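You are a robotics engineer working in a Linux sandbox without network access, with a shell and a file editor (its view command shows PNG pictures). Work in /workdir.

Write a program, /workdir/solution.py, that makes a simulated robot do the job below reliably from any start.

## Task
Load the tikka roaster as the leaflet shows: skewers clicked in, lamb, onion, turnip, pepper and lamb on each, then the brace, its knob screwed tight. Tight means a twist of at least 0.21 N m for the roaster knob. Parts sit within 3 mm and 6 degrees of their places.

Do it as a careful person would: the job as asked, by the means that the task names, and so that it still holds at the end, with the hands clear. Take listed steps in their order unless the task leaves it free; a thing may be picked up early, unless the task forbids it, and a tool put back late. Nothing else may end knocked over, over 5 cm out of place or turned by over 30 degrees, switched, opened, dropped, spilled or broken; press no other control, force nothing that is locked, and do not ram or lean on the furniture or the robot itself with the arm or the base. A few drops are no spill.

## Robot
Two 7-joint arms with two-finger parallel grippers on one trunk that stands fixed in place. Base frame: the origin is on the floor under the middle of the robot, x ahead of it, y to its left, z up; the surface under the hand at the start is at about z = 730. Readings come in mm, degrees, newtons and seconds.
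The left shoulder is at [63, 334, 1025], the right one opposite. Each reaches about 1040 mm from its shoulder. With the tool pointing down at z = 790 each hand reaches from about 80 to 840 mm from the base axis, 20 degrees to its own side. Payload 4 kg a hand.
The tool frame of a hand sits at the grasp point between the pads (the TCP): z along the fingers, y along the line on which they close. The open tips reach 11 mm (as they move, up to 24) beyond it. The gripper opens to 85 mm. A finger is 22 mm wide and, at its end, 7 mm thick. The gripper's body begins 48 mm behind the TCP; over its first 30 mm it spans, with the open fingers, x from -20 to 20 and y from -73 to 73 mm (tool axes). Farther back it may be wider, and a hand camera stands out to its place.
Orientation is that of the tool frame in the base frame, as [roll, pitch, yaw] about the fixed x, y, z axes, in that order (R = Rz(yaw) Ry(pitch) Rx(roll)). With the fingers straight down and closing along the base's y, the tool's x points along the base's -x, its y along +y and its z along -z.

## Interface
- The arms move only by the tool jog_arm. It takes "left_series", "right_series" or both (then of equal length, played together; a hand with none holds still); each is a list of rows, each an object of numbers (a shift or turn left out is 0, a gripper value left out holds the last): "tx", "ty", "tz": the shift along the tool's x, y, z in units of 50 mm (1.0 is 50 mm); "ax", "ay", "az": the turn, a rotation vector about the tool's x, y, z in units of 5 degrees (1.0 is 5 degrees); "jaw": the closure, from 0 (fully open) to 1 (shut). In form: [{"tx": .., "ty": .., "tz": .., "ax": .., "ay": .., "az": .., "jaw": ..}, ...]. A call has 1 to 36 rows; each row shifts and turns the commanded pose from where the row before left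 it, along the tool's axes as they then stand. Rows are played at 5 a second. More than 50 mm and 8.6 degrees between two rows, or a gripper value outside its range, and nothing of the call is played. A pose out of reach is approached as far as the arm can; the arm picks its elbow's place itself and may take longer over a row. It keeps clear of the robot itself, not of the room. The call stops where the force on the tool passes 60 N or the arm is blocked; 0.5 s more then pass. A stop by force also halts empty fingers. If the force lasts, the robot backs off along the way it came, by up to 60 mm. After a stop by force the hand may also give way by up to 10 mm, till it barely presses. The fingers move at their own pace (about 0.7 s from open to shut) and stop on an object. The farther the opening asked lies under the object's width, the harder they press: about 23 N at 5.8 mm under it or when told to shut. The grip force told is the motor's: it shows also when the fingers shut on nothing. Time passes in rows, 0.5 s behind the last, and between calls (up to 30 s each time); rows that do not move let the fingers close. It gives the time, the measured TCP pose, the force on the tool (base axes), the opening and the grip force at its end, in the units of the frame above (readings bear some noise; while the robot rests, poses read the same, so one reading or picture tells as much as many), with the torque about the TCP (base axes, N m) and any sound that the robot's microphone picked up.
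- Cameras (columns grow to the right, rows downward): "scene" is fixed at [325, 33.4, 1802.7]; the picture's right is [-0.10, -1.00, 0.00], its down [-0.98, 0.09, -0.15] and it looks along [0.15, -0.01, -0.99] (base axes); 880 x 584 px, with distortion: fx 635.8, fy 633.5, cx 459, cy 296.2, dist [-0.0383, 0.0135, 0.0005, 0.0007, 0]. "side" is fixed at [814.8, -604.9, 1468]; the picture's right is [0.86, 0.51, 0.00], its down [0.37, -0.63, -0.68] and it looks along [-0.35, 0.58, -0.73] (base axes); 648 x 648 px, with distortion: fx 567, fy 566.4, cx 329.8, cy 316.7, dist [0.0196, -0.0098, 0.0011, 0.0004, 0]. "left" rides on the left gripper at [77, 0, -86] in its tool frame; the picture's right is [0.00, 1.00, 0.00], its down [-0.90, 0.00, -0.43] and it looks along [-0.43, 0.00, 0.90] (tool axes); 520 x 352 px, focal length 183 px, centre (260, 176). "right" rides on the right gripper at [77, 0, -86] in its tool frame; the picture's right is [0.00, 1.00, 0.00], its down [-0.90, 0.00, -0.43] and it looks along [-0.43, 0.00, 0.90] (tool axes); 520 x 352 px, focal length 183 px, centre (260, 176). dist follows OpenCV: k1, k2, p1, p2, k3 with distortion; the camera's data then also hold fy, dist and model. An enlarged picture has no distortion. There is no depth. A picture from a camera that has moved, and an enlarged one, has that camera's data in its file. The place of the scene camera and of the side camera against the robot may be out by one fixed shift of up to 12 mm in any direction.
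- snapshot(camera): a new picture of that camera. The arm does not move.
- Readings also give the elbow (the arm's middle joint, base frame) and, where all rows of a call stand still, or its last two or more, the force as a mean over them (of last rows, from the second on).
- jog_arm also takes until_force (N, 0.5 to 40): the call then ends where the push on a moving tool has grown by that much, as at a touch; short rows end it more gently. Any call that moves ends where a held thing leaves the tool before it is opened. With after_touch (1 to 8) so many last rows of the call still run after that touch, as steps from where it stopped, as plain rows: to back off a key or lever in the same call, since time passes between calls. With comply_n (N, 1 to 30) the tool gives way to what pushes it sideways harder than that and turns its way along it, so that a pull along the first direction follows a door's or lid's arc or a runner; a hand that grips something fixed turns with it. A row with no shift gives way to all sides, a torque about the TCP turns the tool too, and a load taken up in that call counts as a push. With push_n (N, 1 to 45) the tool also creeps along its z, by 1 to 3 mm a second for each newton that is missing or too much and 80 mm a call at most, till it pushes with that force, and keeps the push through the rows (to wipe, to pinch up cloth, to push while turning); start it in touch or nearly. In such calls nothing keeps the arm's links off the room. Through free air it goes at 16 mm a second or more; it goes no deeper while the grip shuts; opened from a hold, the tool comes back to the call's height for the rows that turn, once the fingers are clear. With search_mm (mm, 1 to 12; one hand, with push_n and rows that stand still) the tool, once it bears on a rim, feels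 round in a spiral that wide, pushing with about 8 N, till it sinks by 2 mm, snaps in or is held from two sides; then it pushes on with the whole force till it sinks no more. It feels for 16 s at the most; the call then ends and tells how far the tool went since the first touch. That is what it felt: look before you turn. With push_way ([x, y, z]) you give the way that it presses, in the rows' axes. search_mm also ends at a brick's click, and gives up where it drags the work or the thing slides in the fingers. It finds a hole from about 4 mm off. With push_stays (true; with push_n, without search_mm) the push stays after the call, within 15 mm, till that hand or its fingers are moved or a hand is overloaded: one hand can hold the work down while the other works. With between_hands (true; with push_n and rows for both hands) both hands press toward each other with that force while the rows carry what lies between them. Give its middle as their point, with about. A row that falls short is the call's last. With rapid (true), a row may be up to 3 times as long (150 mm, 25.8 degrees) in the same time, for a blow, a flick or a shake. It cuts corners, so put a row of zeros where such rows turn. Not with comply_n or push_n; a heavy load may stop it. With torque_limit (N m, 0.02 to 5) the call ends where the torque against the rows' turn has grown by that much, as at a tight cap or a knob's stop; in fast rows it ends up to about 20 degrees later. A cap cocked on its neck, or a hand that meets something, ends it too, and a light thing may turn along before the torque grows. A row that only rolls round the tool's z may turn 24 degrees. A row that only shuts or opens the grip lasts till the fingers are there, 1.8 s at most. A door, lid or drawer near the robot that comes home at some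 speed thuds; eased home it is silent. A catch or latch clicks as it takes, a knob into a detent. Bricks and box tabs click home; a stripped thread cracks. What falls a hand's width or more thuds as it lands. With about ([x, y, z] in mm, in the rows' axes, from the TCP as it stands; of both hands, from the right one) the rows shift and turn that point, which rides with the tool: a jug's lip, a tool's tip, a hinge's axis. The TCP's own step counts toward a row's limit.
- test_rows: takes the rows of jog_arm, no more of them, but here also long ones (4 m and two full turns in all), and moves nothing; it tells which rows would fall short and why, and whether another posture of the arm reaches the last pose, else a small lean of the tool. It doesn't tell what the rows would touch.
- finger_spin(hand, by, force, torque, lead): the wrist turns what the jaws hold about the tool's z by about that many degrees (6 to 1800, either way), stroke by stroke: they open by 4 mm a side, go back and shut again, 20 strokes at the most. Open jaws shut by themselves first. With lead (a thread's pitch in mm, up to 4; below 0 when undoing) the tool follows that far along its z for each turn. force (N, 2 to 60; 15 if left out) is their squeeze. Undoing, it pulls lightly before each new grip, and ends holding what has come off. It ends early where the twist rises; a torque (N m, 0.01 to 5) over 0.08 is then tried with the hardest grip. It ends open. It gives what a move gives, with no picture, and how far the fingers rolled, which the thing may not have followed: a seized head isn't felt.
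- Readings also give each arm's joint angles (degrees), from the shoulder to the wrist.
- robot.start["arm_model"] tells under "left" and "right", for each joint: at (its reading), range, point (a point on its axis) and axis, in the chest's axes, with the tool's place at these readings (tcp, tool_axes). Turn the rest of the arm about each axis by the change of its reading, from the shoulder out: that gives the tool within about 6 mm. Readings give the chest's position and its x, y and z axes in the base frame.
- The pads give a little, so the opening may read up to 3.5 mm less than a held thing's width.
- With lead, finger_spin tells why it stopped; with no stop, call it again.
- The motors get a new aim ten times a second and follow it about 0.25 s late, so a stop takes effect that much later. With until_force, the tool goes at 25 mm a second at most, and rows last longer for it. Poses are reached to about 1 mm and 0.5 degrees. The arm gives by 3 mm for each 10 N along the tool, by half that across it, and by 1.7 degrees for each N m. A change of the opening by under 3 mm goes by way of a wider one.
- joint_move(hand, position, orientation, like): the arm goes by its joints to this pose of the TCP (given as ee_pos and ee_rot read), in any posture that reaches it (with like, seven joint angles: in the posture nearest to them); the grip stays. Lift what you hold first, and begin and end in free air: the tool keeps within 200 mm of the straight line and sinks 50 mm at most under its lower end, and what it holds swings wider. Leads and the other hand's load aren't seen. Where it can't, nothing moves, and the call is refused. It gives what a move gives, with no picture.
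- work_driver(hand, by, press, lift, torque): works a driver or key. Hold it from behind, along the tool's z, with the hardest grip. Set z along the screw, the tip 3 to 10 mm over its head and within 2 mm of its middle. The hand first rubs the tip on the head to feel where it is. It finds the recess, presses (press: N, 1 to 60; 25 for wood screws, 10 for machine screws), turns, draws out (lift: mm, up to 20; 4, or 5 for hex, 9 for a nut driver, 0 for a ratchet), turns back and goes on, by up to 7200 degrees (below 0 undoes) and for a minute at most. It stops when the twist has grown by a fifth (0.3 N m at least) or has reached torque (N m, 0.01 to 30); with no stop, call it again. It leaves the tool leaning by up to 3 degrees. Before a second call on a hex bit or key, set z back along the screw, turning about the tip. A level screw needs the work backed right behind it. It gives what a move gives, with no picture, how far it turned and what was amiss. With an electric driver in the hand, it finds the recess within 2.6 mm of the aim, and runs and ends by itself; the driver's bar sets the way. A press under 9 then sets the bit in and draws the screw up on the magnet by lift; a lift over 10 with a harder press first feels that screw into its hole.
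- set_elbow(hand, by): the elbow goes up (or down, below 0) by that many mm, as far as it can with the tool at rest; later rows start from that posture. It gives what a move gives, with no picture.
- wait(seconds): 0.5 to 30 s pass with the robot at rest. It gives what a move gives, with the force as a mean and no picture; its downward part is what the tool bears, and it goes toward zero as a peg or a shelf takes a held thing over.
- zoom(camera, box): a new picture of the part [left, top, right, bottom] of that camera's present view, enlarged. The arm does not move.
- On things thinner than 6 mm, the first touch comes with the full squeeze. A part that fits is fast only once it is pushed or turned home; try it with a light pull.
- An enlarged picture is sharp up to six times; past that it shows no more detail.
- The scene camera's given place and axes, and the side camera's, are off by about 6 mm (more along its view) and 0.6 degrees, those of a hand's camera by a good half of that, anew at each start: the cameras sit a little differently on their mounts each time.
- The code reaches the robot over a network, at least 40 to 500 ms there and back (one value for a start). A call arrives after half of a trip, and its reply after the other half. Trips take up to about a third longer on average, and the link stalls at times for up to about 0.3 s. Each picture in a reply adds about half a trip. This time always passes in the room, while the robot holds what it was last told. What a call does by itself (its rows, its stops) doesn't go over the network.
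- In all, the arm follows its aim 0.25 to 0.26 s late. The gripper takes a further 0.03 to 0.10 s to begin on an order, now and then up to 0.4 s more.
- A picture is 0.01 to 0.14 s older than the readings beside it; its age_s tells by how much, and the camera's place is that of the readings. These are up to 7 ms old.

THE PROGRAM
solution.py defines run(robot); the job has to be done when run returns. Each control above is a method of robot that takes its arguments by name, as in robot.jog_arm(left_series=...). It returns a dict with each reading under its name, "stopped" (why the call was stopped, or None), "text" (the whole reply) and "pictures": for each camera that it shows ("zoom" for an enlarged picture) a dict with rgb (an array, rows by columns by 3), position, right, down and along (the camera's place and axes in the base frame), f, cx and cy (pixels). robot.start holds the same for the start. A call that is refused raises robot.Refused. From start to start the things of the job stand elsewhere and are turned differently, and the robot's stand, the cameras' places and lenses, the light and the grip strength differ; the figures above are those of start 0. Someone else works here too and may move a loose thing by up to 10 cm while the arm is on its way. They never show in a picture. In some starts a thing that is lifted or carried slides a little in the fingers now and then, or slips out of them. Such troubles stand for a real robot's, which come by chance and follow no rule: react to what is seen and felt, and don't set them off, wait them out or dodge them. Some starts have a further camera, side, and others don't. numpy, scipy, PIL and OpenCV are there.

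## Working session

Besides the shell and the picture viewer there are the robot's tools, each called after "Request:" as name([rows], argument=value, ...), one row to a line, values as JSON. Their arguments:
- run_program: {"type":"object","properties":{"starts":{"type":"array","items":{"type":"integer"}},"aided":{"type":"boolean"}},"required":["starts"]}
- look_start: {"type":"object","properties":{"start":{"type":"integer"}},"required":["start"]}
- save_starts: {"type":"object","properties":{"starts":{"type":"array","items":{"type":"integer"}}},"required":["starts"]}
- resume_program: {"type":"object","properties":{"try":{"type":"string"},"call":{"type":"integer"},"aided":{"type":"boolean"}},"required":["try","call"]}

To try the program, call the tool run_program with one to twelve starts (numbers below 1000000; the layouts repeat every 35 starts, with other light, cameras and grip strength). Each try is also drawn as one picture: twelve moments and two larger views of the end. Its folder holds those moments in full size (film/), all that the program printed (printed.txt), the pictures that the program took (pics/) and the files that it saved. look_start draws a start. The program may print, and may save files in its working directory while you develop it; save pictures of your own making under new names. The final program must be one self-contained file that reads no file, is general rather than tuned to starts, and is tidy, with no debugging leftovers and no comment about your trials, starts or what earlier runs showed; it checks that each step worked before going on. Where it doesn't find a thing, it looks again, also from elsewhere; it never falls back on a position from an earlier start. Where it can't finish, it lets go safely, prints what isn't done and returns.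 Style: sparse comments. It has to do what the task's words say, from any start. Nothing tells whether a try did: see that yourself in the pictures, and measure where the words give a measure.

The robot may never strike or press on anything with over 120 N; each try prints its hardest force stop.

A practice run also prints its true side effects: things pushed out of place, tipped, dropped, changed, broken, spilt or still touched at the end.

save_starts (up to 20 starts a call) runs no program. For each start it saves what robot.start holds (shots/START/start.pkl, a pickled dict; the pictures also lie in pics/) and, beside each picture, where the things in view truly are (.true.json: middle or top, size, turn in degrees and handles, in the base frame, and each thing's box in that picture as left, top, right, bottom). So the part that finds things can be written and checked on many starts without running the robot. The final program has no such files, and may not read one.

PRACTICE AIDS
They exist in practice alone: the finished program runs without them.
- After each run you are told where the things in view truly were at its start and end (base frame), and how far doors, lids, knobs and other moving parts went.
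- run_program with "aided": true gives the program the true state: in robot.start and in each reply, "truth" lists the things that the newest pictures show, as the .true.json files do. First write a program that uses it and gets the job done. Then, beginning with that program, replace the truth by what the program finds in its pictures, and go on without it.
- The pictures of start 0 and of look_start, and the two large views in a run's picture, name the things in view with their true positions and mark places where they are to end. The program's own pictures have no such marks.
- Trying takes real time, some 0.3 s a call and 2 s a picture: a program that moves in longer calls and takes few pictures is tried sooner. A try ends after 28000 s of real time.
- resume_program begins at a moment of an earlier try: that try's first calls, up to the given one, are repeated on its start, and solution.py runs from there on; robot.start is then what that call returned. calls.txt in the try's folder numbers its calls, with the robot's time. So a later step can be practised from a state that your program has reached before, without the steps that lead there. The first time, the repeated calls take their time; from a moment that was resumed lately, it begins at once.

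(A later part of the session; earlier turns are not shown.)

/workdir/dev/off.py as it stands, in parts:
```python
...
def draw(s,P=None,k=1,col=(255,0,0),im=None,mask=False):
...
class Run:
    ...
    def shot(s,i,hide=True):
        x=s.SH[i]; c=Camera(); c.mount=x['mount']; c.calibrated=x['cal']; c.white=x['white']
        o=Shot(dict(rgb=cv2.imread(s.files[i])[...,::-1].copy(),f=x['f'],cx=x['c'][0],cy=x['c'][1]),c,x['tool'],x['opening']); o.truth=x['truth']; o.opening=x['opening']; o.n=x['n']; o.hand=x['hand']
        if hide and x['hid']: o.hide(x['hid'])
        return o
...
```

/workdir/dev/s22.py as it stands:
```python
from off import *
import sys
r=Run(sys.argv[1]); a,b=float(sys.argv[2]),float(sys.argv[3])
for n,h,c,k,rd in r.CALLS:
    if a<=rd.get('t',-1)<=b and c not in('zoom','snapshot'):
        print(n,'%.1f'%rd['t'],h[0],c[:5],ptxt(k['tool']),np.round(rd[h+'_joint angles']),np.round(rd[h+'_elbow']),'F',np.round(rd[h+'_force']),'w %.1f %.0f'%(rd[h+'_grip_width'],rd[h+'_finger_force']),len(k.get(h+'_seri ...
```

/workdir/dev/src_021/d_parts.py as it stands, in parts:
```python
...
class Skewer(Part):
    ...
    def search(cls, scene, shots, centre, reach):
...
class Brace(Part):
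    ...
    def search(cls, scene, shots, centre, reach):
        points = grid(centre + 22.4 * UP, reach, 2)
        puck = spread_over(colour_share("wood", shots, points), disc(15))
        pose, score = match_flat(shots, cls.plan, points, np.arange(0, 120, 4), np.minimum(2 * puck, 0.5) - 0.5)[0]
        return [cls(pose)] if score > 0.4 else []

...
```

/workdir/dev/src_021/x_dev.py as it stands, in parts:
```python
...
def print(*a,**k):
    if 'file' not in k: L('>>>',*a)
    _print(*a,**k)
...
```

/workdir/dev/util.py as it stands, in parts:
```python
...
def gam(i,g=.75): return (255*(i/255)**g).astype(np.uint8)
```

```bash
cd /workdir/dev && cat off.py | head -70; cat s34.py
```

```text
import sys,os,glob,pickle,json,time,warnings
sys.path.insert(0,'/workdir/dev')
from util import montage,gam,data
import numpy as np
np.set_printoptions(suppress=True,precision=2,linewidth=170)
for f in sorted(glob.glob('/workdir/src/[a-w]_*.py')): exec(compile(open(f).read(),f,'exec'))
warnings.simplefilter('ignore')
RUNS=sorted(glob.glob('/workdir/runs/01[34]_*'))
def shots(d,cal=True):
    S,L=data(d); cams={h:Camera() for h in ('left','right')}; out=[]
    if cal and os.path.exists(d+'/mount.pkl'):
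        for h,m in pickle.load(open(d+'/mount.pkl','rb')).items(): cams[h].mount=m; cams[h].calibrated=True
    for h in cams:
        G=grid(np.array([380,100,730.]),(110,330),8); cams[h].white=np.nanmedian(np.vstack([Shot(c,cams[h],c['T'],c['w']).colours(G).reshape(-1,3) for c in S if c['hand']==h and c['tag']=='survey']),0).astype(np.float32)
    for c in S:
        if c['hand']=='scene': continue
        s=Shot(c,cams[c['hand']],c['T'],c['w']); s.tag=c['tag']; s.hand=c['hand']; s.thing=c.get('thing'); s.truth=c['truth']; out.append(s)
    return out,cams,[c['truth'] for c in S if c['hand']=='scene']
def draw(s,P=None,k=1,col=(255,0,0),im=None,mask=False):
    if im is None:
        im=gam(s.rgb).copy()
        if mask: im[np.isnan(s.log[...,0])]+=np.uint8([0,40,0])
        im=cv2.resize(im,None,fx=k,fy=k,interpolation=cv2.INTER_AREA if k<1 else cv2.INTER_CUBIC)
    if P is not None:
        for u in s.project(np.asarray(P)[...,:3].reshape(-1,3)):
            if np.isfinite(u).all() and abs(u).max()<5000: cv2.circle(im,tuple(np.int32((u*k-.5)*16)),12,col,-1,cv2.LINE_AA,4)
    return im
class Run:
    def __init__(s,d):
        s.d=d=d if '/' in d else '/workdir/runs/'+d.replace('_','_start'); s.SH,s.EV,s.CALLS=pickle.load(open(d+'/dev.pkl','rb'))
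        s.files=sorted([f for f in glob.glob(d+'/pics/*.png') if '/000_' not in f],key=lambda f:int(os.path.basename(f).split('_')[0])); s.name=d.split('start')[1]
    def shot(s,i,hide=True):
        x=s.SH[i]; c=Camera(); c.mount=x['mount']; c.calibrated=x['cal']; c.white=x['white']
        o=Shot(dict(rgb=cv2.imread(s.files[i])[...,::-1].copy(),f=x['f'],cx=x['c'][0],cy=x['c'][1]),c,x['tool'],x['opening']); o.truth=x['truth']; o.opening=x['opening']; o.n=x['n']; o.hand=x['hand']
        if hide and x['hid']: o.hide(x['hid'])
        return o
def runs(p): return [Run(d) for d in sorted(glob.glob('/workdir/runs/%s_*'%p),key=lambda d:int(d.split('start')[1]))]
KINDS={k.__name__:k for k in (Skewer,Brace,Knob,*FOODS,FallenSkewer,FallenBrace)}
def near(truth,kind,at): return min([t for t in truth if kind.lower() in t['name']],key=lambda t:norm(t['centre']-at))
def rebuild(e):
    d=e['scene']; sc=Scene(None); sc.__dict__.update(d); r=Roaster(); r.__dict__.update(d['roaster'])
    r.stacks=[None if x is None else [globals()[k.capitalize()](np.eye(4)) for k in x] for x in r.stacks]; sc.roaster=r; sc.parts=[]; sc.misses=[]
    for k,v in d['parts']:
        p=KINDS[k](v['pose']); p.__dict__.update({a:b for a,b in v.items() if a in('doubt','floors','bumps')}); sc.parts.append(p)
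    rd=dict(e['readings']); arms=[Arm(None,rd,n) for n in('right','left')]
    return sc,arms,Planner(sc,arms),sc.parts[e['part']]
def ptxt(T): return '%s h%.0f t%.0f'%(T[:3,3].round(),bearing(T[:3,0]),np.degrees(np.arctan2(T[2,0],-T[2,2])))

def scene_of(e):
    sc=Scene(e.get('wall',frame([0,490,730]))); sc.leaflet=e['leaflet']; sc.roaster.pose=e['roaster']
    sc.roaster.stacks=[None if x is None else [globals()[k.capitalize()](np.eye(4)) for k in x] for x in e['stacks']]; return sc
from off import *
import sys
ims=[]
for a in sys.argv[1:]:
    n,pics=a.split(':'); r=Run(n)
    for i in map(int,pics.split(',')):
        s=r.shot(i); im=draw(s,None,1)
        for e in r.EV:
            if e['name'] in('locate','follow') and e['shots'][-1]==i:
                p=KINDS[e['kind']](e['after']); draw(s,placed(p.pose,p.outline(seen_from(p.pose,s)))[::2],1,im=im)
        cv2.putText(im,'%s %d'%(n,i),(2,14),0,.5,(255,255,0)); ims.append(im)
montage(ims,3,'/workdir/v/a.png')
```

```bash
cd /workdir/dev && export OMP_NUM_THREADS=1 OPENBLAS_NUM_THREADS=1 && python s34.py 021_23:179,188 021_28:181,190 021_15:185,187 && python s22.py 021_23 1040 1056 | cut -c1-200; python s22.py 021_28 1140 1156 | cut -c1-200; grep -n "knob" ../runs/021_start28/calls.txt | head -3; tail -c 600 ../runs/021_start28/printed.txt | head -5
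```

```text
630 1040.2 l jog_a [826. 406. 806.] h30 t25 [ -1.  62.   1.  54.  16.  43. -39.] [ 429.  342. 1222.] F [-1.  0.  0.] w 49.2 0 7 
632 1042.1 l jog_a [824. 406. 807.] h30 t25 [ -1.  61.   1.  55.  16.  43. -39.] [ 430.  340. 1226.] F [-1. -1.  0.] w 49.2 0 2 
633 1044.0 l jog_a [822. 407. 787.] h30 t25 [ -0.  63.   2.  56.  16.  41. -40.] [ 432.  336. 1222.] F [-1.  0. -1.] w 49.2 0 6 
634 1046.1 l jog_a [824. 406. 764.] h30 t25 [ -0.  64.   2.  56.  16.  38. -40.] [ 438.  339. 1208.] F [1. 0. 0.] w 49.2 0 7 
635 1047.8 l jog_a [824. 406. 759.] h30 t25 [ -0.  65.   2.  56.  16.  38. -40.] [ 443.  338. 1201.] F [ 0. -0.  0.] w 49.2 0 5 
636 1049.2 l jog_a [824. 406. 759.] h30 t25 [  0.  65.   2.  56.  16.  38. -40.] [ 443.  337. 1202.] F [-1. -0. -0.] w 31.1 21 2 
637 1051.7 l jog_a [775. 377. 934.] h30 t26 [  2.  46.   2.  64.  15.  48. -39.] [ 360.  325. 1320.] F [ 1. -1.  5.] w 0.1 16 10 stopped in row 9 (left hand): the held thing left 
638 1053.2 l jog_a [773. 377. 926.] h30 t25 [  2.  46.   2.  64.  15.  49. -39.] [ 365.  324. 1316.] F [0. 0. 0.] w 43.7 0 2 
639 1054.5 l jog_a [774. 378. 975.] h30 t25 [  2.  44.   1.  59.  14.  56. -37.] [ 355.  327. 1329.] F [ 0.  0. -0.] w 43.7 0 3 
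647 1140.2 l jog_a [743. 402. 808.] h45 t25 [ 16.  56.  29.  74.  -9.  37. -42.] [ 394.  238. 1260.] F [-1. -0. -1.] w 49.0 0 7 
649 1143.1 l jog_a [745. 401. 786.] h45 t25 [ 16.  58.  28.  74.  -9.  35. -42.] [ 405.  237. 1248.] F [ 0. -0. -1.] w 49.0 0 6 
650 1145.4 l jog_a [742. 402. 765.] h45 t25 [ 16.  59.  28.  75. -10.  32. -42.] [ 411.  236. 1239.] F [ 0. -1. -0.] w 49.0 0 7 
651 1147.4 l jog_a [742. 402. 758.] h45 t25 [ 16.  60.  28.  75. -10.  31. -42.] [ 414.  234. 1234.] F [-0.  0. -0.] w 49.0 0 6 
652 1149.0 l jog_a [742. 402. 758.] h45 t25 [ 16.  60.  28.  75. -10.  31. -42.] [ 414.  234. 1234.] F [1. 0. 0.] w 31.3 24 2 
653 1151.9 l jog_a [696. 355. 950.] h45 t25 [ 25.  40.  33.  77.  -4.  49. -44.] [ 310.  223. 1341.] F [ 0. -1.  5.] w 0.1 19 11 stopped in row 11 (left hand): the held thing left
654 1153.6 l jog_a [695. 357. 946.] h45 t25 [ 25.  40.  33.  78.  -4.  49. -44.] [ 312.  221. 1344.] F [ 1.  0. -0.] w 43.5 0 2 
655 1155.0 l jog_a [696. 357. 975.] h45 t25 [ 25.  39.  33.  75.  -4.  53. -44.] [ 305.  226. 1351.] F [ 0. -0.  0.] w 43.5 0 3 
```

View /workdir/v/a.png

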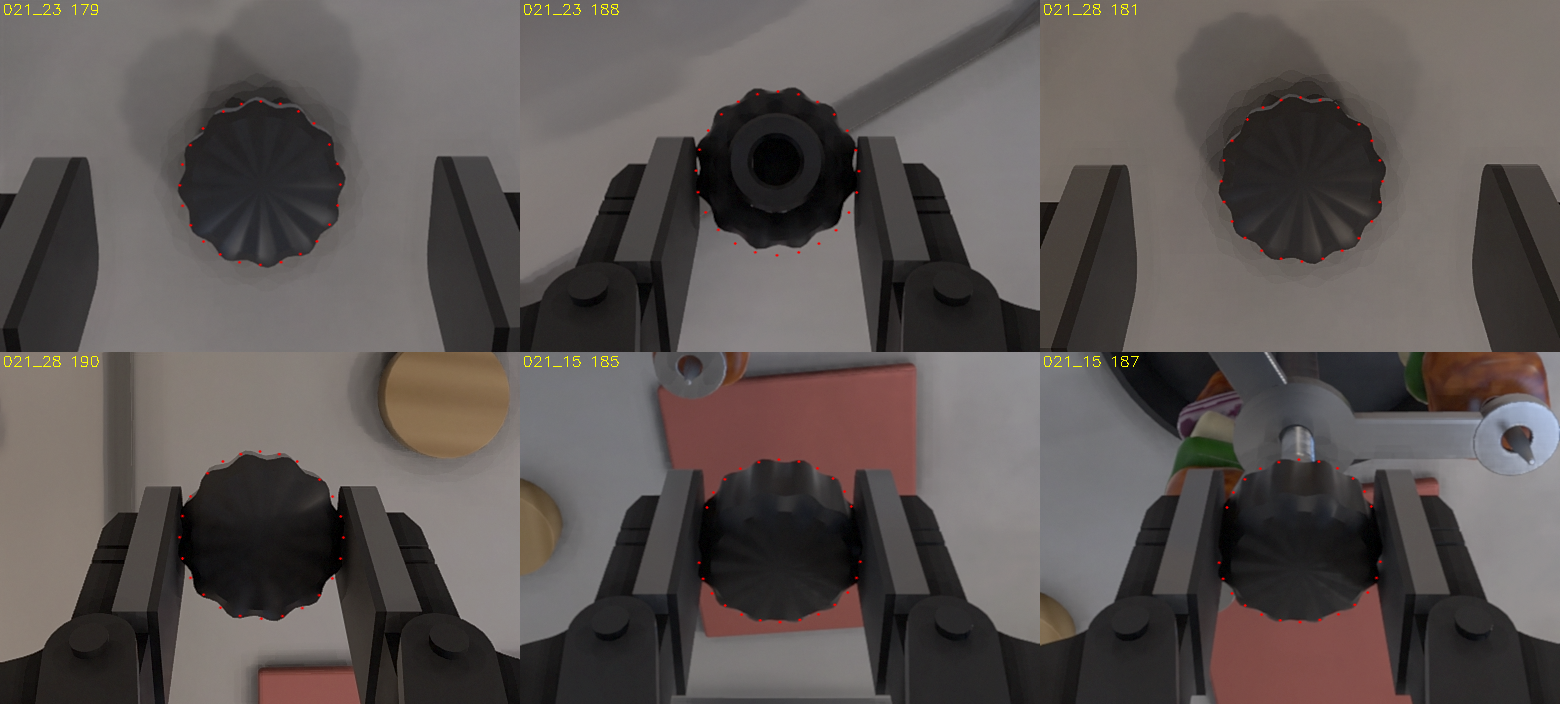

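```bash
cd /workdir && for s in 9 14 15 17 20 22 23 27 28 30 32 33; do echo "== $s $(grep -c SLID runs/021_start$s/log.txt)"; grep -E "SLID" runs/021_start$s/log.txt | grep -v brace | cut -c1-110 | head -6; done; awk '$1>850 && $1<935' runs/021_start33/log.txt | grep -vE "swing|roaster q|route" | cut -c1-170 | head -30; grep -h "left the tool" runs/01[89]_*/log.txt | wc -l;  grep "left the fingers" runs/01[5-9]_*/log.txt | cut -c1-100
```

```text
== 9 2
== 14 2
== 15 3
 699.3  424   follow pepper SLID d [ 1.6 -0.   0.6] turn [ 0.  -0.1 -0.3] [0.64] err [0.5 1.2 0. ] tilt 0 pic 
== 17 2
== 20 2
== 22 3
 400.7  218   follow lamb SLID d [-1.4  0.  -0.8] turn [-0.  -0.3  0. ] [0.71] err [0.2 0.2 0.8] tilt 4 pic 67
== 23 2
== 27 3
 697.2  449   follow pepper SLID d [1.4 0.  1.3] turn [-0.2  0.2  0.5] [0.89] err [-0.5 -1.   1.2] tilt 1 pic 
== 28 3
 538.7  284   follow onion SLID d [-1.5  0.1 -0.9] turn [-0.  -0.1  1.1] [0.74] err [-0.1 -0.3 -2.2] tilt 2 pi
== 30 2
== 32 2
== 33 0
 854.2  567   enter lamb True l [513.2  80.2 867.7] h15 t22 want 25 got 25.7 side [-0.6 -0.3] [0.2 0.2] F [-0.7 -0.7 -0.2] sq 10
 859.4  572   confirm lamb True [0.64] pic 166
 859.4  572 CHOOSE Brace [764.  304.  752.4] doubt 0.00 lean 0 left 2
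 859.4  572   picking brace cost 1.64 l [731.1 313.4 757.7] h-16 t24 open 26 held [29.1  0.  18.8] skew 0  0.2s
 868.2  578   locate brace True [765.3 304.  752.6] d [1.3 0.  0.2] lean 0 [0.71, 0.83]  pic 169
 868.2  578   picking brace cost 2.24 l [730.7 313.9 773.9] h-16 t12 open 26 held [30.7 -0.  28.3] skew 0  0.1s
 871.5  581   locate brace True [765.5 304.2 751.9] d [ 0.2  0.1 -0.7] lean 0 [0.74, 0.91]  pic 170
 871.5  581   picking brace cost 2.03 l [730.9 314.1 773.2] h-16 t12 open 26 held [30.7 -0.  28.4] skew 0  0.1s
 877.9  584   at grip off [ 0.7  0.1 -2.8]
 879.2  585   grasp brace w 12.0 F 22.9 force [-1.2 -0.2  4.3]
 884.1  588   at grip off [-16.3   4.  -10.8]
 885.3  589   grasp brace w 11.8 F 23.4 force [ 0.5 -0.7 -0.8]
 887.5  590    jog_arm | stopped in row 9 (left hand): the held thing left the tool [703.1 323.  898.3] F [ 0.5 -0.2  4.4]
 887.5  590 >>> Trying again: the brace left the fingers.
 890.5  592 LOOK brace [749.1 309.1 753. ]
 906.5  604   found Brace[738 311 752]0.2 FallenBrace[737 312 753]0.3 pic 171 19s
 906.5  604 CHOOSE Brace [738.  311.1 752.4] doubt 0.25 lean 0 left 2
 906.5  604   picking brace cost inf 0.0s
 906.5  604 >>> Trying again: there is no safe grip on the brace.
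 906.5  604 CHOOSE FallenBrace [737.  311.8 753.4] doubt 0.33 lean 0 left 2
 906.5  604   picking brace cost inf 0.1s
 906.5  604 >>> Trying again: there is no safe grip on the brace.
 906.5  604 SURVEY
4
runs/016_start3/log.txt: 415.2  255 >>> Trying again: the brace left the fingers.
runs/017_start3/log.txt: 812.5  539 >>> Trying again: the lamb left the fingers.
runs/018_start16/log.txt: 208.1  122 >>> Trying again: the skewer left the fingers.
runs/019_start11/log.txt: 958.2  626 >>> Trying again: the brace left the fingers.
runs/019_start34/log.txt: 628.5  359 >>> Trying again: the onion left the fingers.
runs/019_start5/log.txt:1167.9  737 >>> Trying again: the brace left the fingers.
```

```bash
cd /workdir/dev && export OMP_NUM_THREADS=1 OPENBLAS_NUM_THREADS=1; python s22.py 021_23 1094 1104 | cut -c1-190; python s22.py 021_28 1202 1213 | cut -c1-190;  python s22.py 021_15 999 1020 | cut -c1-190; python s22.py 021_14 961 981 | cut -c1-190; python s22.py 021_33 876 890 | cut -c1-190; python s34.py 021_14:182 021_15:180 021_17:180 021_20:188 021_22:180 021_32:180 021_33:170,171,173
```

```text
665 1095.3 l jog_a [764. 442. 758.] h60 t40 [ 15.  65.  20.  70.  33.  36. -94.] [ 429.  234. 1200.] F [-0. -0.  0.] w 31.8 22 2 
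666 1098.0 l jog_a [763. 441. 979.] h60 t40 [ 12.  47.  14.  61.  30.  57. -77.] [ 363.  268. 1312.] F [ 0. -0.  0.] w 31.8 22 10 
668 1102.9 l joint [ 579.  237. 1086.] h6 t4 [ 11.  28.   0.  63.   1.  86. -16.] [ 252.  301. 1399.] F [-1. -2.  0.] w 0.0 17 0 stopped (left hand): the held thing left the tool;
682 1203.1 l jog_a [740. 410. 760.] h0 t25 [  4.  56.  22.  83. -52.  26.  49.] [ 408.  311. 1260.] F [-0. -1. -1.] w 31.9 24 2 
683 1205.9 l jog_a [741. 411. 979.] h-0 t25 [ 11.  41.  38.  72. -38.  54.  32.] [ 332.  281. 1341.] F [-0.  1. -1.] w 31.9 24 10 
685 1210.8 l joint [404. -60. 950.] h-120 t25 [ 33.  32.  -2.  88. -27.  62.  99.] [ 249.  218. 1384.] F [ 0. -0. -1.] w 0.0 20 0 
686 1212.5 l jog_a [405. -60. 950.] h-120 t25 [ 33.  32.  -2.  88. -27.  62.  99.] [ 249.  218. 1384.] F [-0.  0.  1.] w 43.1 0 2 
629 999.3 l jog_a [826. 276. 759.] h-30 t25 [ -2.  65.  -2.  55. -18.  39.  44.] [ 443.  346. 1199.] F [-0. -0.  0.] w 49.3 0 6 
630 1000.7 l jog_a [826. 276. 759.] h-30 t25 [ -2.  65.  -2.  55. -18.  39.  44.] [ 443.  346. 1199.] F [ 0. -0. -0.] w 32.0 20 2 
631 1003.4 l jog_a [759. 316. 980.] h-30 t25 [ -6.  42.  -1.  61. -16.  57.  41.] [ 341.  364. 1335.] F [-0.  0.  0.] w 32.0 20 10 
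633 1006.6 l joint [380. -84. 950.] h-120 t25 [ 17.  35. -33.  88.  -7.  55.  79.] [ 295.  263. 1369.] F [ 0.  1. -1.] w 32.0 20 0 
634 1007.4 l jog_a [380. -84. 950.] h-120 t25 [ 17.  35. -33.  88.  -7.  55.  79.] [ 292.  264. 1369.] F [-0. -0. -0.] w 32.0 20 1 
635 1009.5 l jog_a [381. -85. 792.] h-120 t25 [ 19.  50. -31.  97.  -3.  33.  84.] [ 368.  233. 1300.] F [ 1. -0. -0.] w 32.0 20 7 
636 1010.6 l jog_a [380. -84. 792.] h-120 t25 [ 19.  50. -31.  97.  -3.  33.  83.] [ 361.  232. 1300.] F [ 1.  0. -1.] w 32.0 20 2 
637 1013.8 l jog_a [381. -83. 760.] h-120 t26 [ 19.  54. -31.  97.  -2.  30.  85.] [ 382.  227. 1276.] F [-0.  0.  1.] w 32.0 20 15 stopped in row 13 (left hand): the force on the to
638 1014.8 l jog_a [381. -83. 760.] h-120 t26 [ 18.  54. -31.  97.  -2.  30.  85.] [ 384.  230. 1278.] F [-0. -1. -0.] w 32.0 20 2 
639 1016.1 l jog_a [381. -83. 760.] h-120 t26 [ 19.  54. -31.  97.  -2.  30.  85.] [ 384.  230. 1278.] F [ 0. -0. -0.] w 43.9 0 2 
640 1018.3 l jog_a [380. -86. 949.] h-120 t25 [ 16.  36. -35.  88.  -5.  55.  78.] [ 296.  267. 1366.] F [-1.  0.  0.] w 43.9 0 8 
641 1019.6 l jog_a [381. -86. 974.] h-120 t25 [ 16.  34. -36.  85.  -6.  59.  77.] [ 289.  271. 1375.] F [-0.  0.  0.] w 43.9 0 3 
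636 962.0 l jog_a [723. 150. 758.] h-75 t25 [  4.  63.  -2.  62. -29.  50.  88.] [ 432.  312. 1218.] F [ 0. -0. -0.] w 32.2 23 2 
637 964.8 l jog_a [702. 228. 977.] h-75 t25 [ -2.  46.   0.  56. -25.  74.  83.] [ 363.  345. 1321.] F [0. 0. 0.] w 32.2 24 11 
639 967.1 l joint [428. -29. 948.] h-120 t25 [ 28.  32.  -2.  87. -27.  64. 103.] [ 262.  231. 1380.] F [-1. -0.  0.] w 32.2 24 0 
640 967.9 l jog_a [428. -29. 948.] h-120 t25 [ 28.  32.  -2.  87. -27.  64. 103.] [ 262.  231. 1379.] F [-1. -0.  1.] w 32.2 24 1 
641 970.0 l jog_a [429. -28. 791.] h-120 t25 [ 26.  46.  -6.  95. -32.  43. 115.] [ 332.  203. 1315.] F [ 0. -0. -1.] w 32.2 24 7 
642 971.0 l jog_a [428. -28. 790.] h-120 t25 [ 26.  47.  -6.  95. -32.  44. 115.] [ 338.  205. 1312.] F [-1.  1.  0.] w 32.2 24 2 
643 972.0 l jog_a [429. -30. 791.] h-120 t25 [ 26.  46.  -6.  95. -32.  43. 115.] [ 335.  201. 1314.] F [-0.  1.  0.] w 32.2 23 2 
644 973.0 l jog_a [428. -28. 790.] h-120 t25 [ 26.  46.  -6.  95. -32.  44. 115.] [ 335.  202. 1314.] F [-0.  1.  1.] w 32.2 23 2 
645 976.1 l jog_a [428. -29. 758.] h-120 t25 [ 25.  50.  -7.  96. -32.  39. 117.] [ 354.  200. 1299.] F [-0.  1. -0.] w 32.2 23 14 stopped in row 13 (left hand): the force on the to
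646 977.1 l jog_a [429. -30. 759.] h-120 t25 [ 25.  50.  -7.  96. -32.  39. 117.] [ 354.  200. 1299.] F [-0. -0. -0.] w 32.2 24 2 
647 978.3 l jog_a [429. -30. 759.] h-120 t26 [ 24.  50.  -8.  96. -32.  39. 117.] [ 359.  202. 1295.] F [ 0. -1.  0.] w 43.7 0 2 
648 980.5 l jog_a [428. -30. 950.] h-120 t25 [ 27.  32.  -3.  86. -26.  64. 102.] [ 264.  232. 1382.] F [0. 0. 0.] w 43.7 0 8 
584 877.9 l jog_a [732. 314. 770.] h-16 t12 [  5.  57.  12.  69. -19.  44.  29.] [ 411.  303. 1253.] F [-0. -1.  2.] w 26.5 0 8 
585 879.2 l jog_a [732. 313. 772.] h-16 t12 [  6.  57.  12.  69. -19.  44.  29.] [ 412.  300. 1253.] F [-1. -0.  4.] w 12.0 23 2 
586 881.2 l jog_a [715. 319. 771.] h-16 t12 [  5.  55.  11.  74. -19.  42.  30.] [ 405.  308. 1267.] F [ 1. -2.  4.] w 12.0 23 7 
587 882.4 l jog_a [715. 319. 769.] h-16 t12 [  5.  55.  11.  74. -19.  41.  30.] [ 403.  305. 1265.] F [-1.  0. -1.] w 26.5 0 2 
588 884.1 l jog_a [715. 318. 762.] h-16 t12 [  5.  56.  11.  74. -20.  40.  30.] [ 408.  308. 1259.] F [-1.  0.  0.] w 26.5 0 6 
589 885.3 l jog_a [715. 318. 763.] h-16 t12 [  5.  56.  11.  74. -19.  41.  30.] [ 408.  306. 1260.] F [ 0. -1. -1.] w 11.8 23 2 
590 887.5 l jog_a [703. 323. 898.] h-16 t13 [  6.  44.  14.  71. -17.  54.  28.] [ 350.  304. 1323.] F [ 0. -0.  4.] w 0.0 17 10 stopped in row 9 (left hand): the held thing left 
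591 888.9 l jog_a [700. 323. 890.] h-16 t12 [  6.  44.  14.  71. -17.  54.  28.] [ 352.  301. 1323.] F [-0. -0. -0.] w 23.8 0 2 
```

View /workdir/v/a.png

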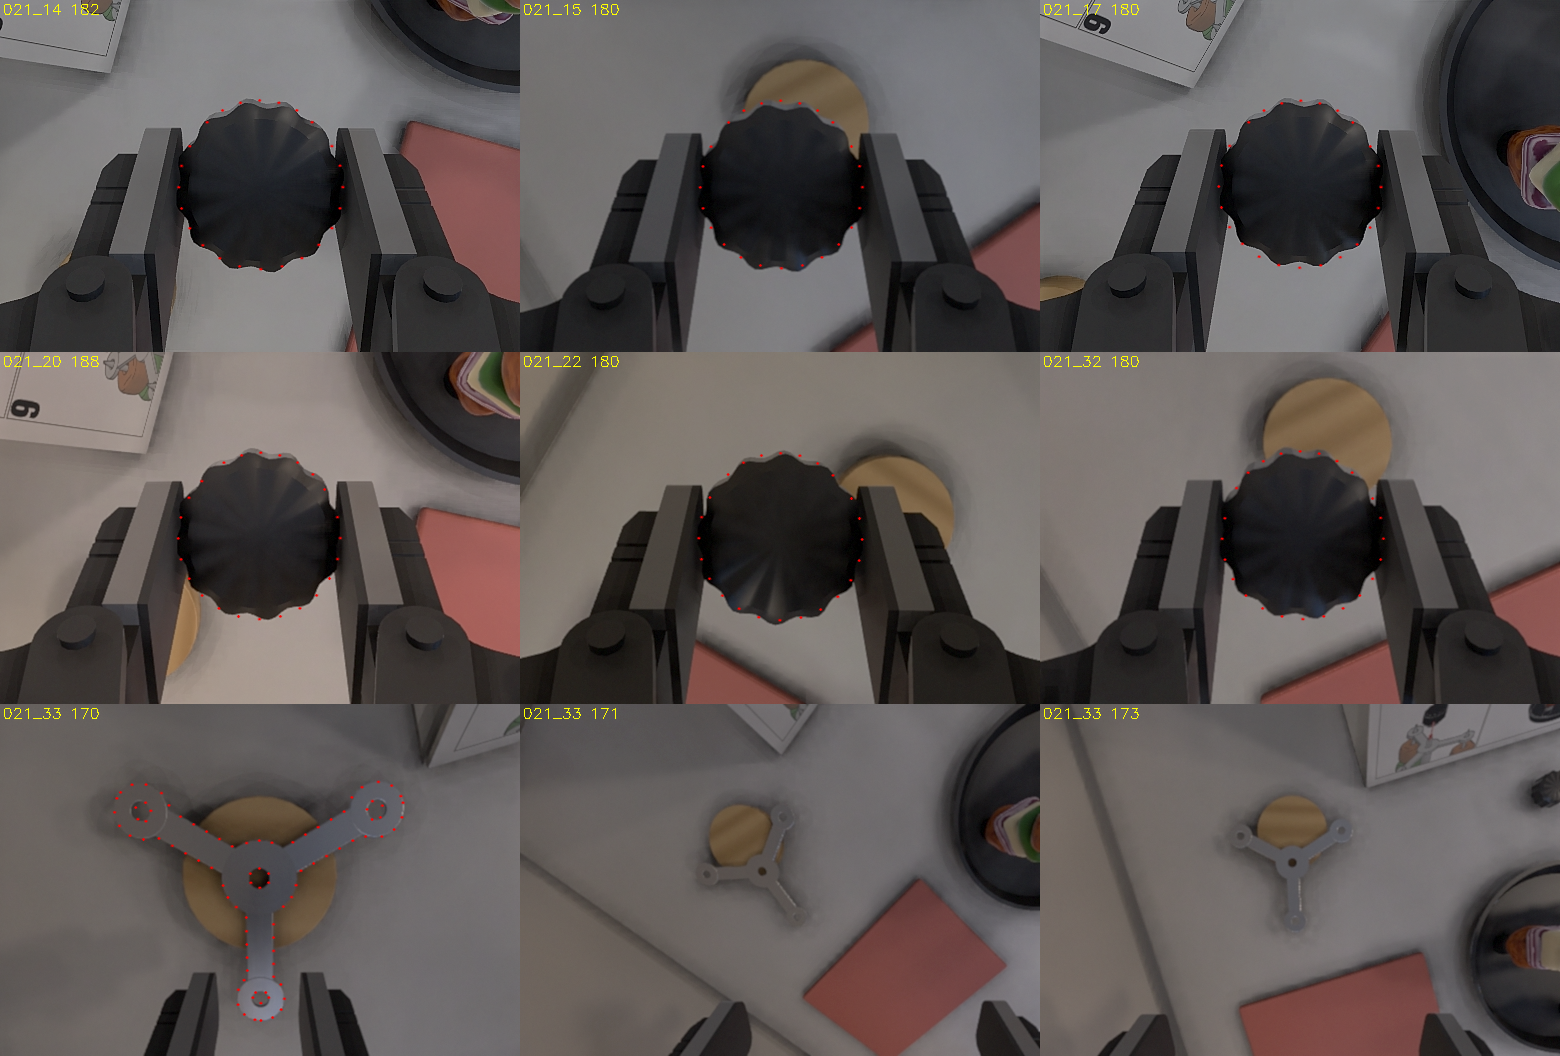

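```bash
cd /workdir && grep -E "enter skewer" runs/01[89]_*/log.txt runs/021_*/log.txt | awk '{for(i=1;i<=NF;i++) if($i=="got") g=$(i+1); if (g>2.5||g<-3.5) print}' | cut -c6-190; echo; grep -E "enter skewer" runs/01[89]_*/log.txt runs/021_*/log.txt | wc -l; echo; grep -E "follow (brace|knob|skewer) SLID" runs/01[89]_*/log.txt runs/021_*/log.txt | python3 -c "
import sys,re
for l in sys.stdin:
    d=[float(x) for x in re.search(r'd \[(.*?)\]',l).group(1).split()]; t=[float(x) for x in re.search(r'turn \[(.*?)\]',l).group(1).split()]
    if max(map(abs,d))>2.5 or max(map(abs,t))>4: print(l[5:150].rstrip())
"; grep -E "enter (lamb|onion|turnip|pepper) False" runs/01[89]_*/log.txt runs/021_*/log.txt | cut -c6-170
```

```text
019_start11/log.txt: 122.8   70   enter skewer True r [566.6  60.7 883.1] h72 t20 want 0 got 13.3 side [0.2 0.1] [-0.3  0.4] F [-0.6 -0.1  2. ] sq 34
019_start12/log.txt: 159.6   96   enter skewer False r [526.6  94.1 881.8] h41 t20 want 0 got 15.4 side [0.7 0.6] [1.1 0.4] F [ 0.2 -0.8 -8.5] sq 28
019_start12/log.txt: 172.8  106   enter skewer False r [526.4  93.5 881.8] h41 t20 want 0 got 24.8 side [0.6 0.8] [2.9 2.4] F [-0.2 -0.9  0.5] sq 27
019_start12/log.txt: 183.5  115   enter skewer False r [525.8  92.8 881.6] h41 t24 want 0 got 24.8 side [-0.1  0.2] [2.6 1. ] F [0.1 0.5 0.3] sq 28
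019_start12/log.txt: 196.3  124   enter skewer False r [527.9  95.1 881.8] h41 t20 want 0 got 12.0 side [ 0.4 -0.4] [0.8 0.9] F [1.1 0.6 0.1] sq 28
019_start12/log.txt: 209.9  133   enter skewer False r [524.4  91.9 881.8] h41 t20 want 0 got 9.2 side [-0.1 -0.1] [2.4 2.6] F [-0.1 -0.2  1.1] sq 28
019_start12/log.txt: 224.3  143   enter skewer False r [530.2  96.8 881.8] h41 t20 want 0 got 10.9 side [-0.1  0.5] [ 0.8 -0.5] F [ 0.3 -0.8 -1.1] sq 28
019_start12/log.txt: 239.9  154   enter skewer False r [522.5  89.9 881.8] h41 t20 want 0 got 10.7 side [-0.6  0.7] [0.8 0.3] F [-0.1  0.4 -0.1] sq 28
019_start2/log.txt: 170.7   88   enter skewer False r [511.7 128.2 882.8] h43 t15 want 0 got 26.0 side [0.1 0.5] [2.6 2.8] F [0.2 0.8 1.6] sq 35
019_start2/log.txt: 187.0   98   enter skewer True r [511.1 128.  882.4] h43 t20 want 0 got 12.6 side [-0.1  0.1] [-1.  -0.8] F [-2.6 -0.9  0.3] sq 35
021_start28/log.txt: 190.6   99   enter skewer False r [512.5  82.3 869.1] h48 t20 want 0 got 13.8 side [-0.3 -0.2] [-2.3  1.9] F [-0.9 -0.2  2. ] sq 21
021_start28/log.txt: 250.3  132   enter skewer True r [594.  136.8 868.6] h64 t20 want 0 got 4.3 side [0.2 0.4] [ 0.1 -0.8] F [0.6 0.7 0.3] sq 21

115

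019_start12/log.txt: 177.2  110   follow skewer SLID d [-6.9  0.  -2.7] turn [-0.   3.8  0. ] [0.74]  pic 37
019_start2/log.txt: 160.0   81   follow skewer SLID d [ 9.1 -0.1  3. ] turn [ 0.1 -4.9 -0. ] [0.61]  pic 27
021_start27/log.txt: 921.5  603   follow brace SLID d [0.3 0.  3.7] turn [-0.2  6.3  0.1] [0.86]  pic 171
021_start27/log.txt: 923.0  606   follow brace SLID d [0.3 0.  3.9] turn [-0.2  6.1  0.1] [0.85]  pic 173
018_start25/log.txt: 451.1  222   enter lamb False l [590.7 132.3 787. ] h-42 t40 want 16 got 136.6 side [-0.2 -0.2] [-0.1  0.3] F [0.  1.2 0.5] sq 12
018_start25/log.txt: 464.6  232   enter lamb False l [590.5 132.5 787. ] h-42 t40 want 16 got 136.3 side [ 0.8 -0.1] [0.8 1. ] F [0.  1.1 0.5] sq 12
018_start25/log.txt: 478.4  243   enter lamb False l [590.6 132.5 787. ] h-42 t40 want 16 got 136.4 side [-0.   0.3] [ 0.4 -0.2] F [-0.9 -0.1  0.7] sq 11
018_start25/log.txt: 489.9  252   enter lamb False l [592.4 131.1 787. ] h-42 t40 want 16 got 137.2 side [-0.5 -0.1] [ 1.2 -0.1] F [-0.2  0.2  0.3] sq 12
019_start14/log.txt: 776.9  520   enter lamb False l [614.3  41.5 867.3] h-75 t30 want 25 got 51.6 side [-0.1  0.2] [-0.   1.4] F [-0.3  1.7 -1.2] sq 8
019_start14/log.txt: 788.0  529   enter lamb False l [614.1  41.8 867.3] h-75 t30 want 25 got 50.0 side [-0.1 -0.1] [0. 1.] F [-0.2  2.5 -0.8] sq 8
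019_start14/log.txt: 800.6  540   enter lamb False l [614.4  41.9 867.3] h-75 t30 want 25 got 45.9 side [ 0.5 -0.6] [-0.1  1.4] F [-0.3  2.7 -0.4] sq 8
021_start20/log.txt: 975.8  550   enter lamb False l [617.6 134.7 868.1] h-76 t30 want 17 got 57.8 side [-0.3 -0.2] [0.4 0.4] F [-0.4  0.6  1.1] sq 11
021_start20/log.txt: 988.6  560   enter lamb False l [618.  134.7 868.1] h-76 t30 want 17 got 57.6 side [-0.1 -0.4] [0.2 0.7] F [-0.1  1.   0.6] sq 11
021_start20/log.txt:1001.6  571   enter lamb False l [618.8 132.2 868.1] h-76 t30 want 17 got 58.5 side [-0.2  0.7] [-0.  -0.1] F [-0.1  1.   0.7] sq 10
```

```bash
cd /workdir && awk '$1>1135' runs/021_start23/log.txt | grep -vE "swing|roaster q|route" | cut -c1-150 | head -40; echo ------; awk '$1>1233' runs/021_start28/log.txt | grep -vE "swing|roaster q|route" | cut -c1-150 | head -50; ls runs/021_start23/film
```

```text
1154.0  707 stock
1154.0  707 LOOK knob [570.7  75.5 730. ]
1180.8  721   found pic 205 13s
1180.8  721 SURVEY
1203.2  742 stock
1203.2  742 SURVEY
1228.8  764 stock kno[ 470 -354]0.6
1228.8  764 CHOOSE Knob [ 470. -354.  740.] doubt 0.57 lean 0 left 1
1228.8  764   picking knob cost 1.37 r [ 470.  -354.   756.1] h-45 t0 open 49 held [ 0.   0.  16.1] skew 0  0.8s
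1241.4  772   locate knob False [ 475.3 -358.1  740.3] d [ 5.3 -4.1  0.3] lean 0 [0.29]  pic 235
1241.4  772 >>> Trying again: the knob isn't where it was seen.
1241.4  772 SURVEY
1260.5  793 LOOK knob [ 470. -354.  740.]
1285.7  807   found pic 248 12s
1285.7  807 SURVEY
1306.7  829 stock
1306.7  829 LOOK knob [570.7  75.5 730. ]
1333.2  843   found pic 264 14s
1333.2  843 SURVEY
1355.3  864 stock
1355.3  864 SURVEY
1381.0  886 stock kno[ 470 -354]0.5
1381.0  886 CHOOSE Knob [ 470. -354.  740.] doubt 0.78 lean 0 left 1
1381.0  886   picking knob cost 1.37 r [ 470.  -354.   756.1] h45 t0 open 49 held [-0.   0.  16.1] skew 0  0.7s
1393.1  894   locate knob True [ 470.4 -363.8  739.8] d [ 0.4 -9.8 -0.2] lean 0 [0.47]  pic 294
1393.1  894   picking knob cost 0.76 r [ 470.4 -363.8  756.1] h45 t-0 open 49 held [ 0.  -0.  16.3] skew 0  0.9s
1397.7  897   locate knob True [ 470.1 -363.7  738.5] d [-0.3  0.1 -1.3] lean 0 [0.42]  pic 295
1397.7  897   picking knob cost 0.84 r [ 470.1 -363.7  756.1] h45 t-0 open 49 held [-0.  -0.  17.6] skew 0  0.5s
1401.3  899    jog_arm | stopped in row 5 (right hand): touch [ 469.2 -363.6  785.8] F [0.2 0.2 0.2]
1401.3  899 >>> Trying again: a finger met something beside the knob.
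1403.7  900 SURVEY
1427.2  922 stock
1427.2  922 SURVEY
1453.9  946 stock
1453.9  946 LOOK knob [570.7  75.5 730. ]
1482.0  960   found pic 320 16s
1482.0  960 SURVEY
1504.2  981 stock
1504.2  981 SURVEY
1529.9 1003 stock kno[ 474 -356]0.6
------
1233.1  700   found pic 191 12s
1233.1  700 SURVEY
1264.0  725 stock
1264.0  725 LOOK knob [569.7  86.9 730. ]
1292.7  739   found pic 207 18s
1292.7  739 SURVEY
1318.3  760 stock kno[ 788 -398]0.6
1318.3  760 CHOOSE Knob [ 788. -398.  740.] doubt 0.55 lean 0 left 1
1318.3  760   picking knob cost 5.57 r [ 779.6 -400.2  758.6] h15 t25 open 49 held [ 0.   0.  20.5] skew 0 RELAY 0.6s
1331.1  768   locate knob False [ 791.  -404.5  740.2] d [ 3.  -6.5  0.2] lean 0 [0.19]  pic 225
1331.1  768 >>> Trying again: the knob isn't where it was seen.
1331.1  768 SURVEY
1355.6  788 LOOK knob [ 788. -398.  740.]
1384.1  802   found pic 238 19s
1384.1  802 SURVEY
1408.9  823 stock
1408.9  823 LOOK knob [569.7  86.9 730. ]
1436.7  837   found pic 254 17s
1436.7  837 SURVEY
1461.3  858 stock
1461.3  858 SURVEY
1492.4  881 stock kno[ 788 -396]0.6
1492.4  881 CHOOSE Knob [ 788. -396.  740.] doubt 0.83 lean 0 left 1
1492.4  881   picking knob cost 5.69 r [ 783.7 -388.5  758.6] h-60 t25 open 49 held [-0.   0.  20.5] skew 0 RELAY 0.5s
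1506.1  889   locate knob False [ 790.8 -396.9  740.1] d [ 2.8 -0.9  0.1] lean 0 [0.18]  pic 284
1506.1  889 >>> Trying again: the knob isn't where it was seen.
1506.1  889 LOOK knob [ 788. -396.  740.]
1526.4  900   found pic 285 13s
1526.4  900 SURVEY
1551.8  921 stock kno[ 470 -352]0.6
1551.8  921 CHOOSE Knob [ 470. -352.  740.] doubt 0.55 lean 0 left 1
1551.8  921   picking knob cost 1.63 r [ 470.  -352.   756.1] h0 t0 open 49 held [ 0.   0.  16.1] skew 0  0.6s
1565.2  929   locate knob False [ 473.4 -360.7  739.9] d [ 3.4 -8.7 -0.1] lean 0 [0.36]  pic 303
1565.2  929 >>> Trying again: the knob isn't where it was seen.
1565.2  929 LOOK knob [ 470. -352.  740.]
1590.3  941   found pic 304 16s
1590.3  941 SURVEY
1612.9  962 stock
1612.9  962 LOOK knob [569.7  86.9 730. ]
1640.6  976   found pic 320 17s
1640.6  976 SURVEY
1665.2  997 stock
1665.2  997 SURVEY
1695.9 1020 stock kno[ 788 -392]0.6
1695.9 1020 CHOOSE Knob [ 788. -392.  740.] doubt 1.08 lean 0 left 1
1695.9 1020   picking knob cost 6.90 r [ 783.7 -399.5  758.6] h60 t25 open 49 held [ 0.   0.  20.5] skew 0 RELAY 0.6s
1701.5 1021 CRASH Traceback (most recent call last):
  File "solution.py", line 2131, in run
    try: _run(robot)
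         ~~~~^^^^^^^
00_0s.png
01_54s.png
02_109s.png
03_177s.png
04_276s.png
05_427s.png
06_589s.png
07_810s.png
08_1000s.png
09_1229s.png
10_1437s.png
11_1704s.png
```

```bash
cd /workdir/dev && python - <<'E'
from off import *
ims=[cv2.imread(sorted(glob.glob('/workdir/runs/021_start%d/film/*.png'%s))[-1])[...,::-1] for s in (23,28)]
print(ims[0].shape)
for n,ids in (('021_23',[189,191]),('021_28',[191,193])):
    r=Run(n)
    for i in ids: ims.append(draw(r.shot(i),None,1))
h=ims[0].shape[0]
top=np.hstack([gam(i) for i in ims[:2]]); bot=np.hstack(ims[2:]); bot=cv2.resize(bot,(top.shape[1],int(bot.shape[0]*top.shape[1]/bot.shape[1])))
cv2.imwrite('/workdir/v/a.png',np.vstack([top,bot])[...,::-1])
E
```

```text
(400, 640, 3)
```

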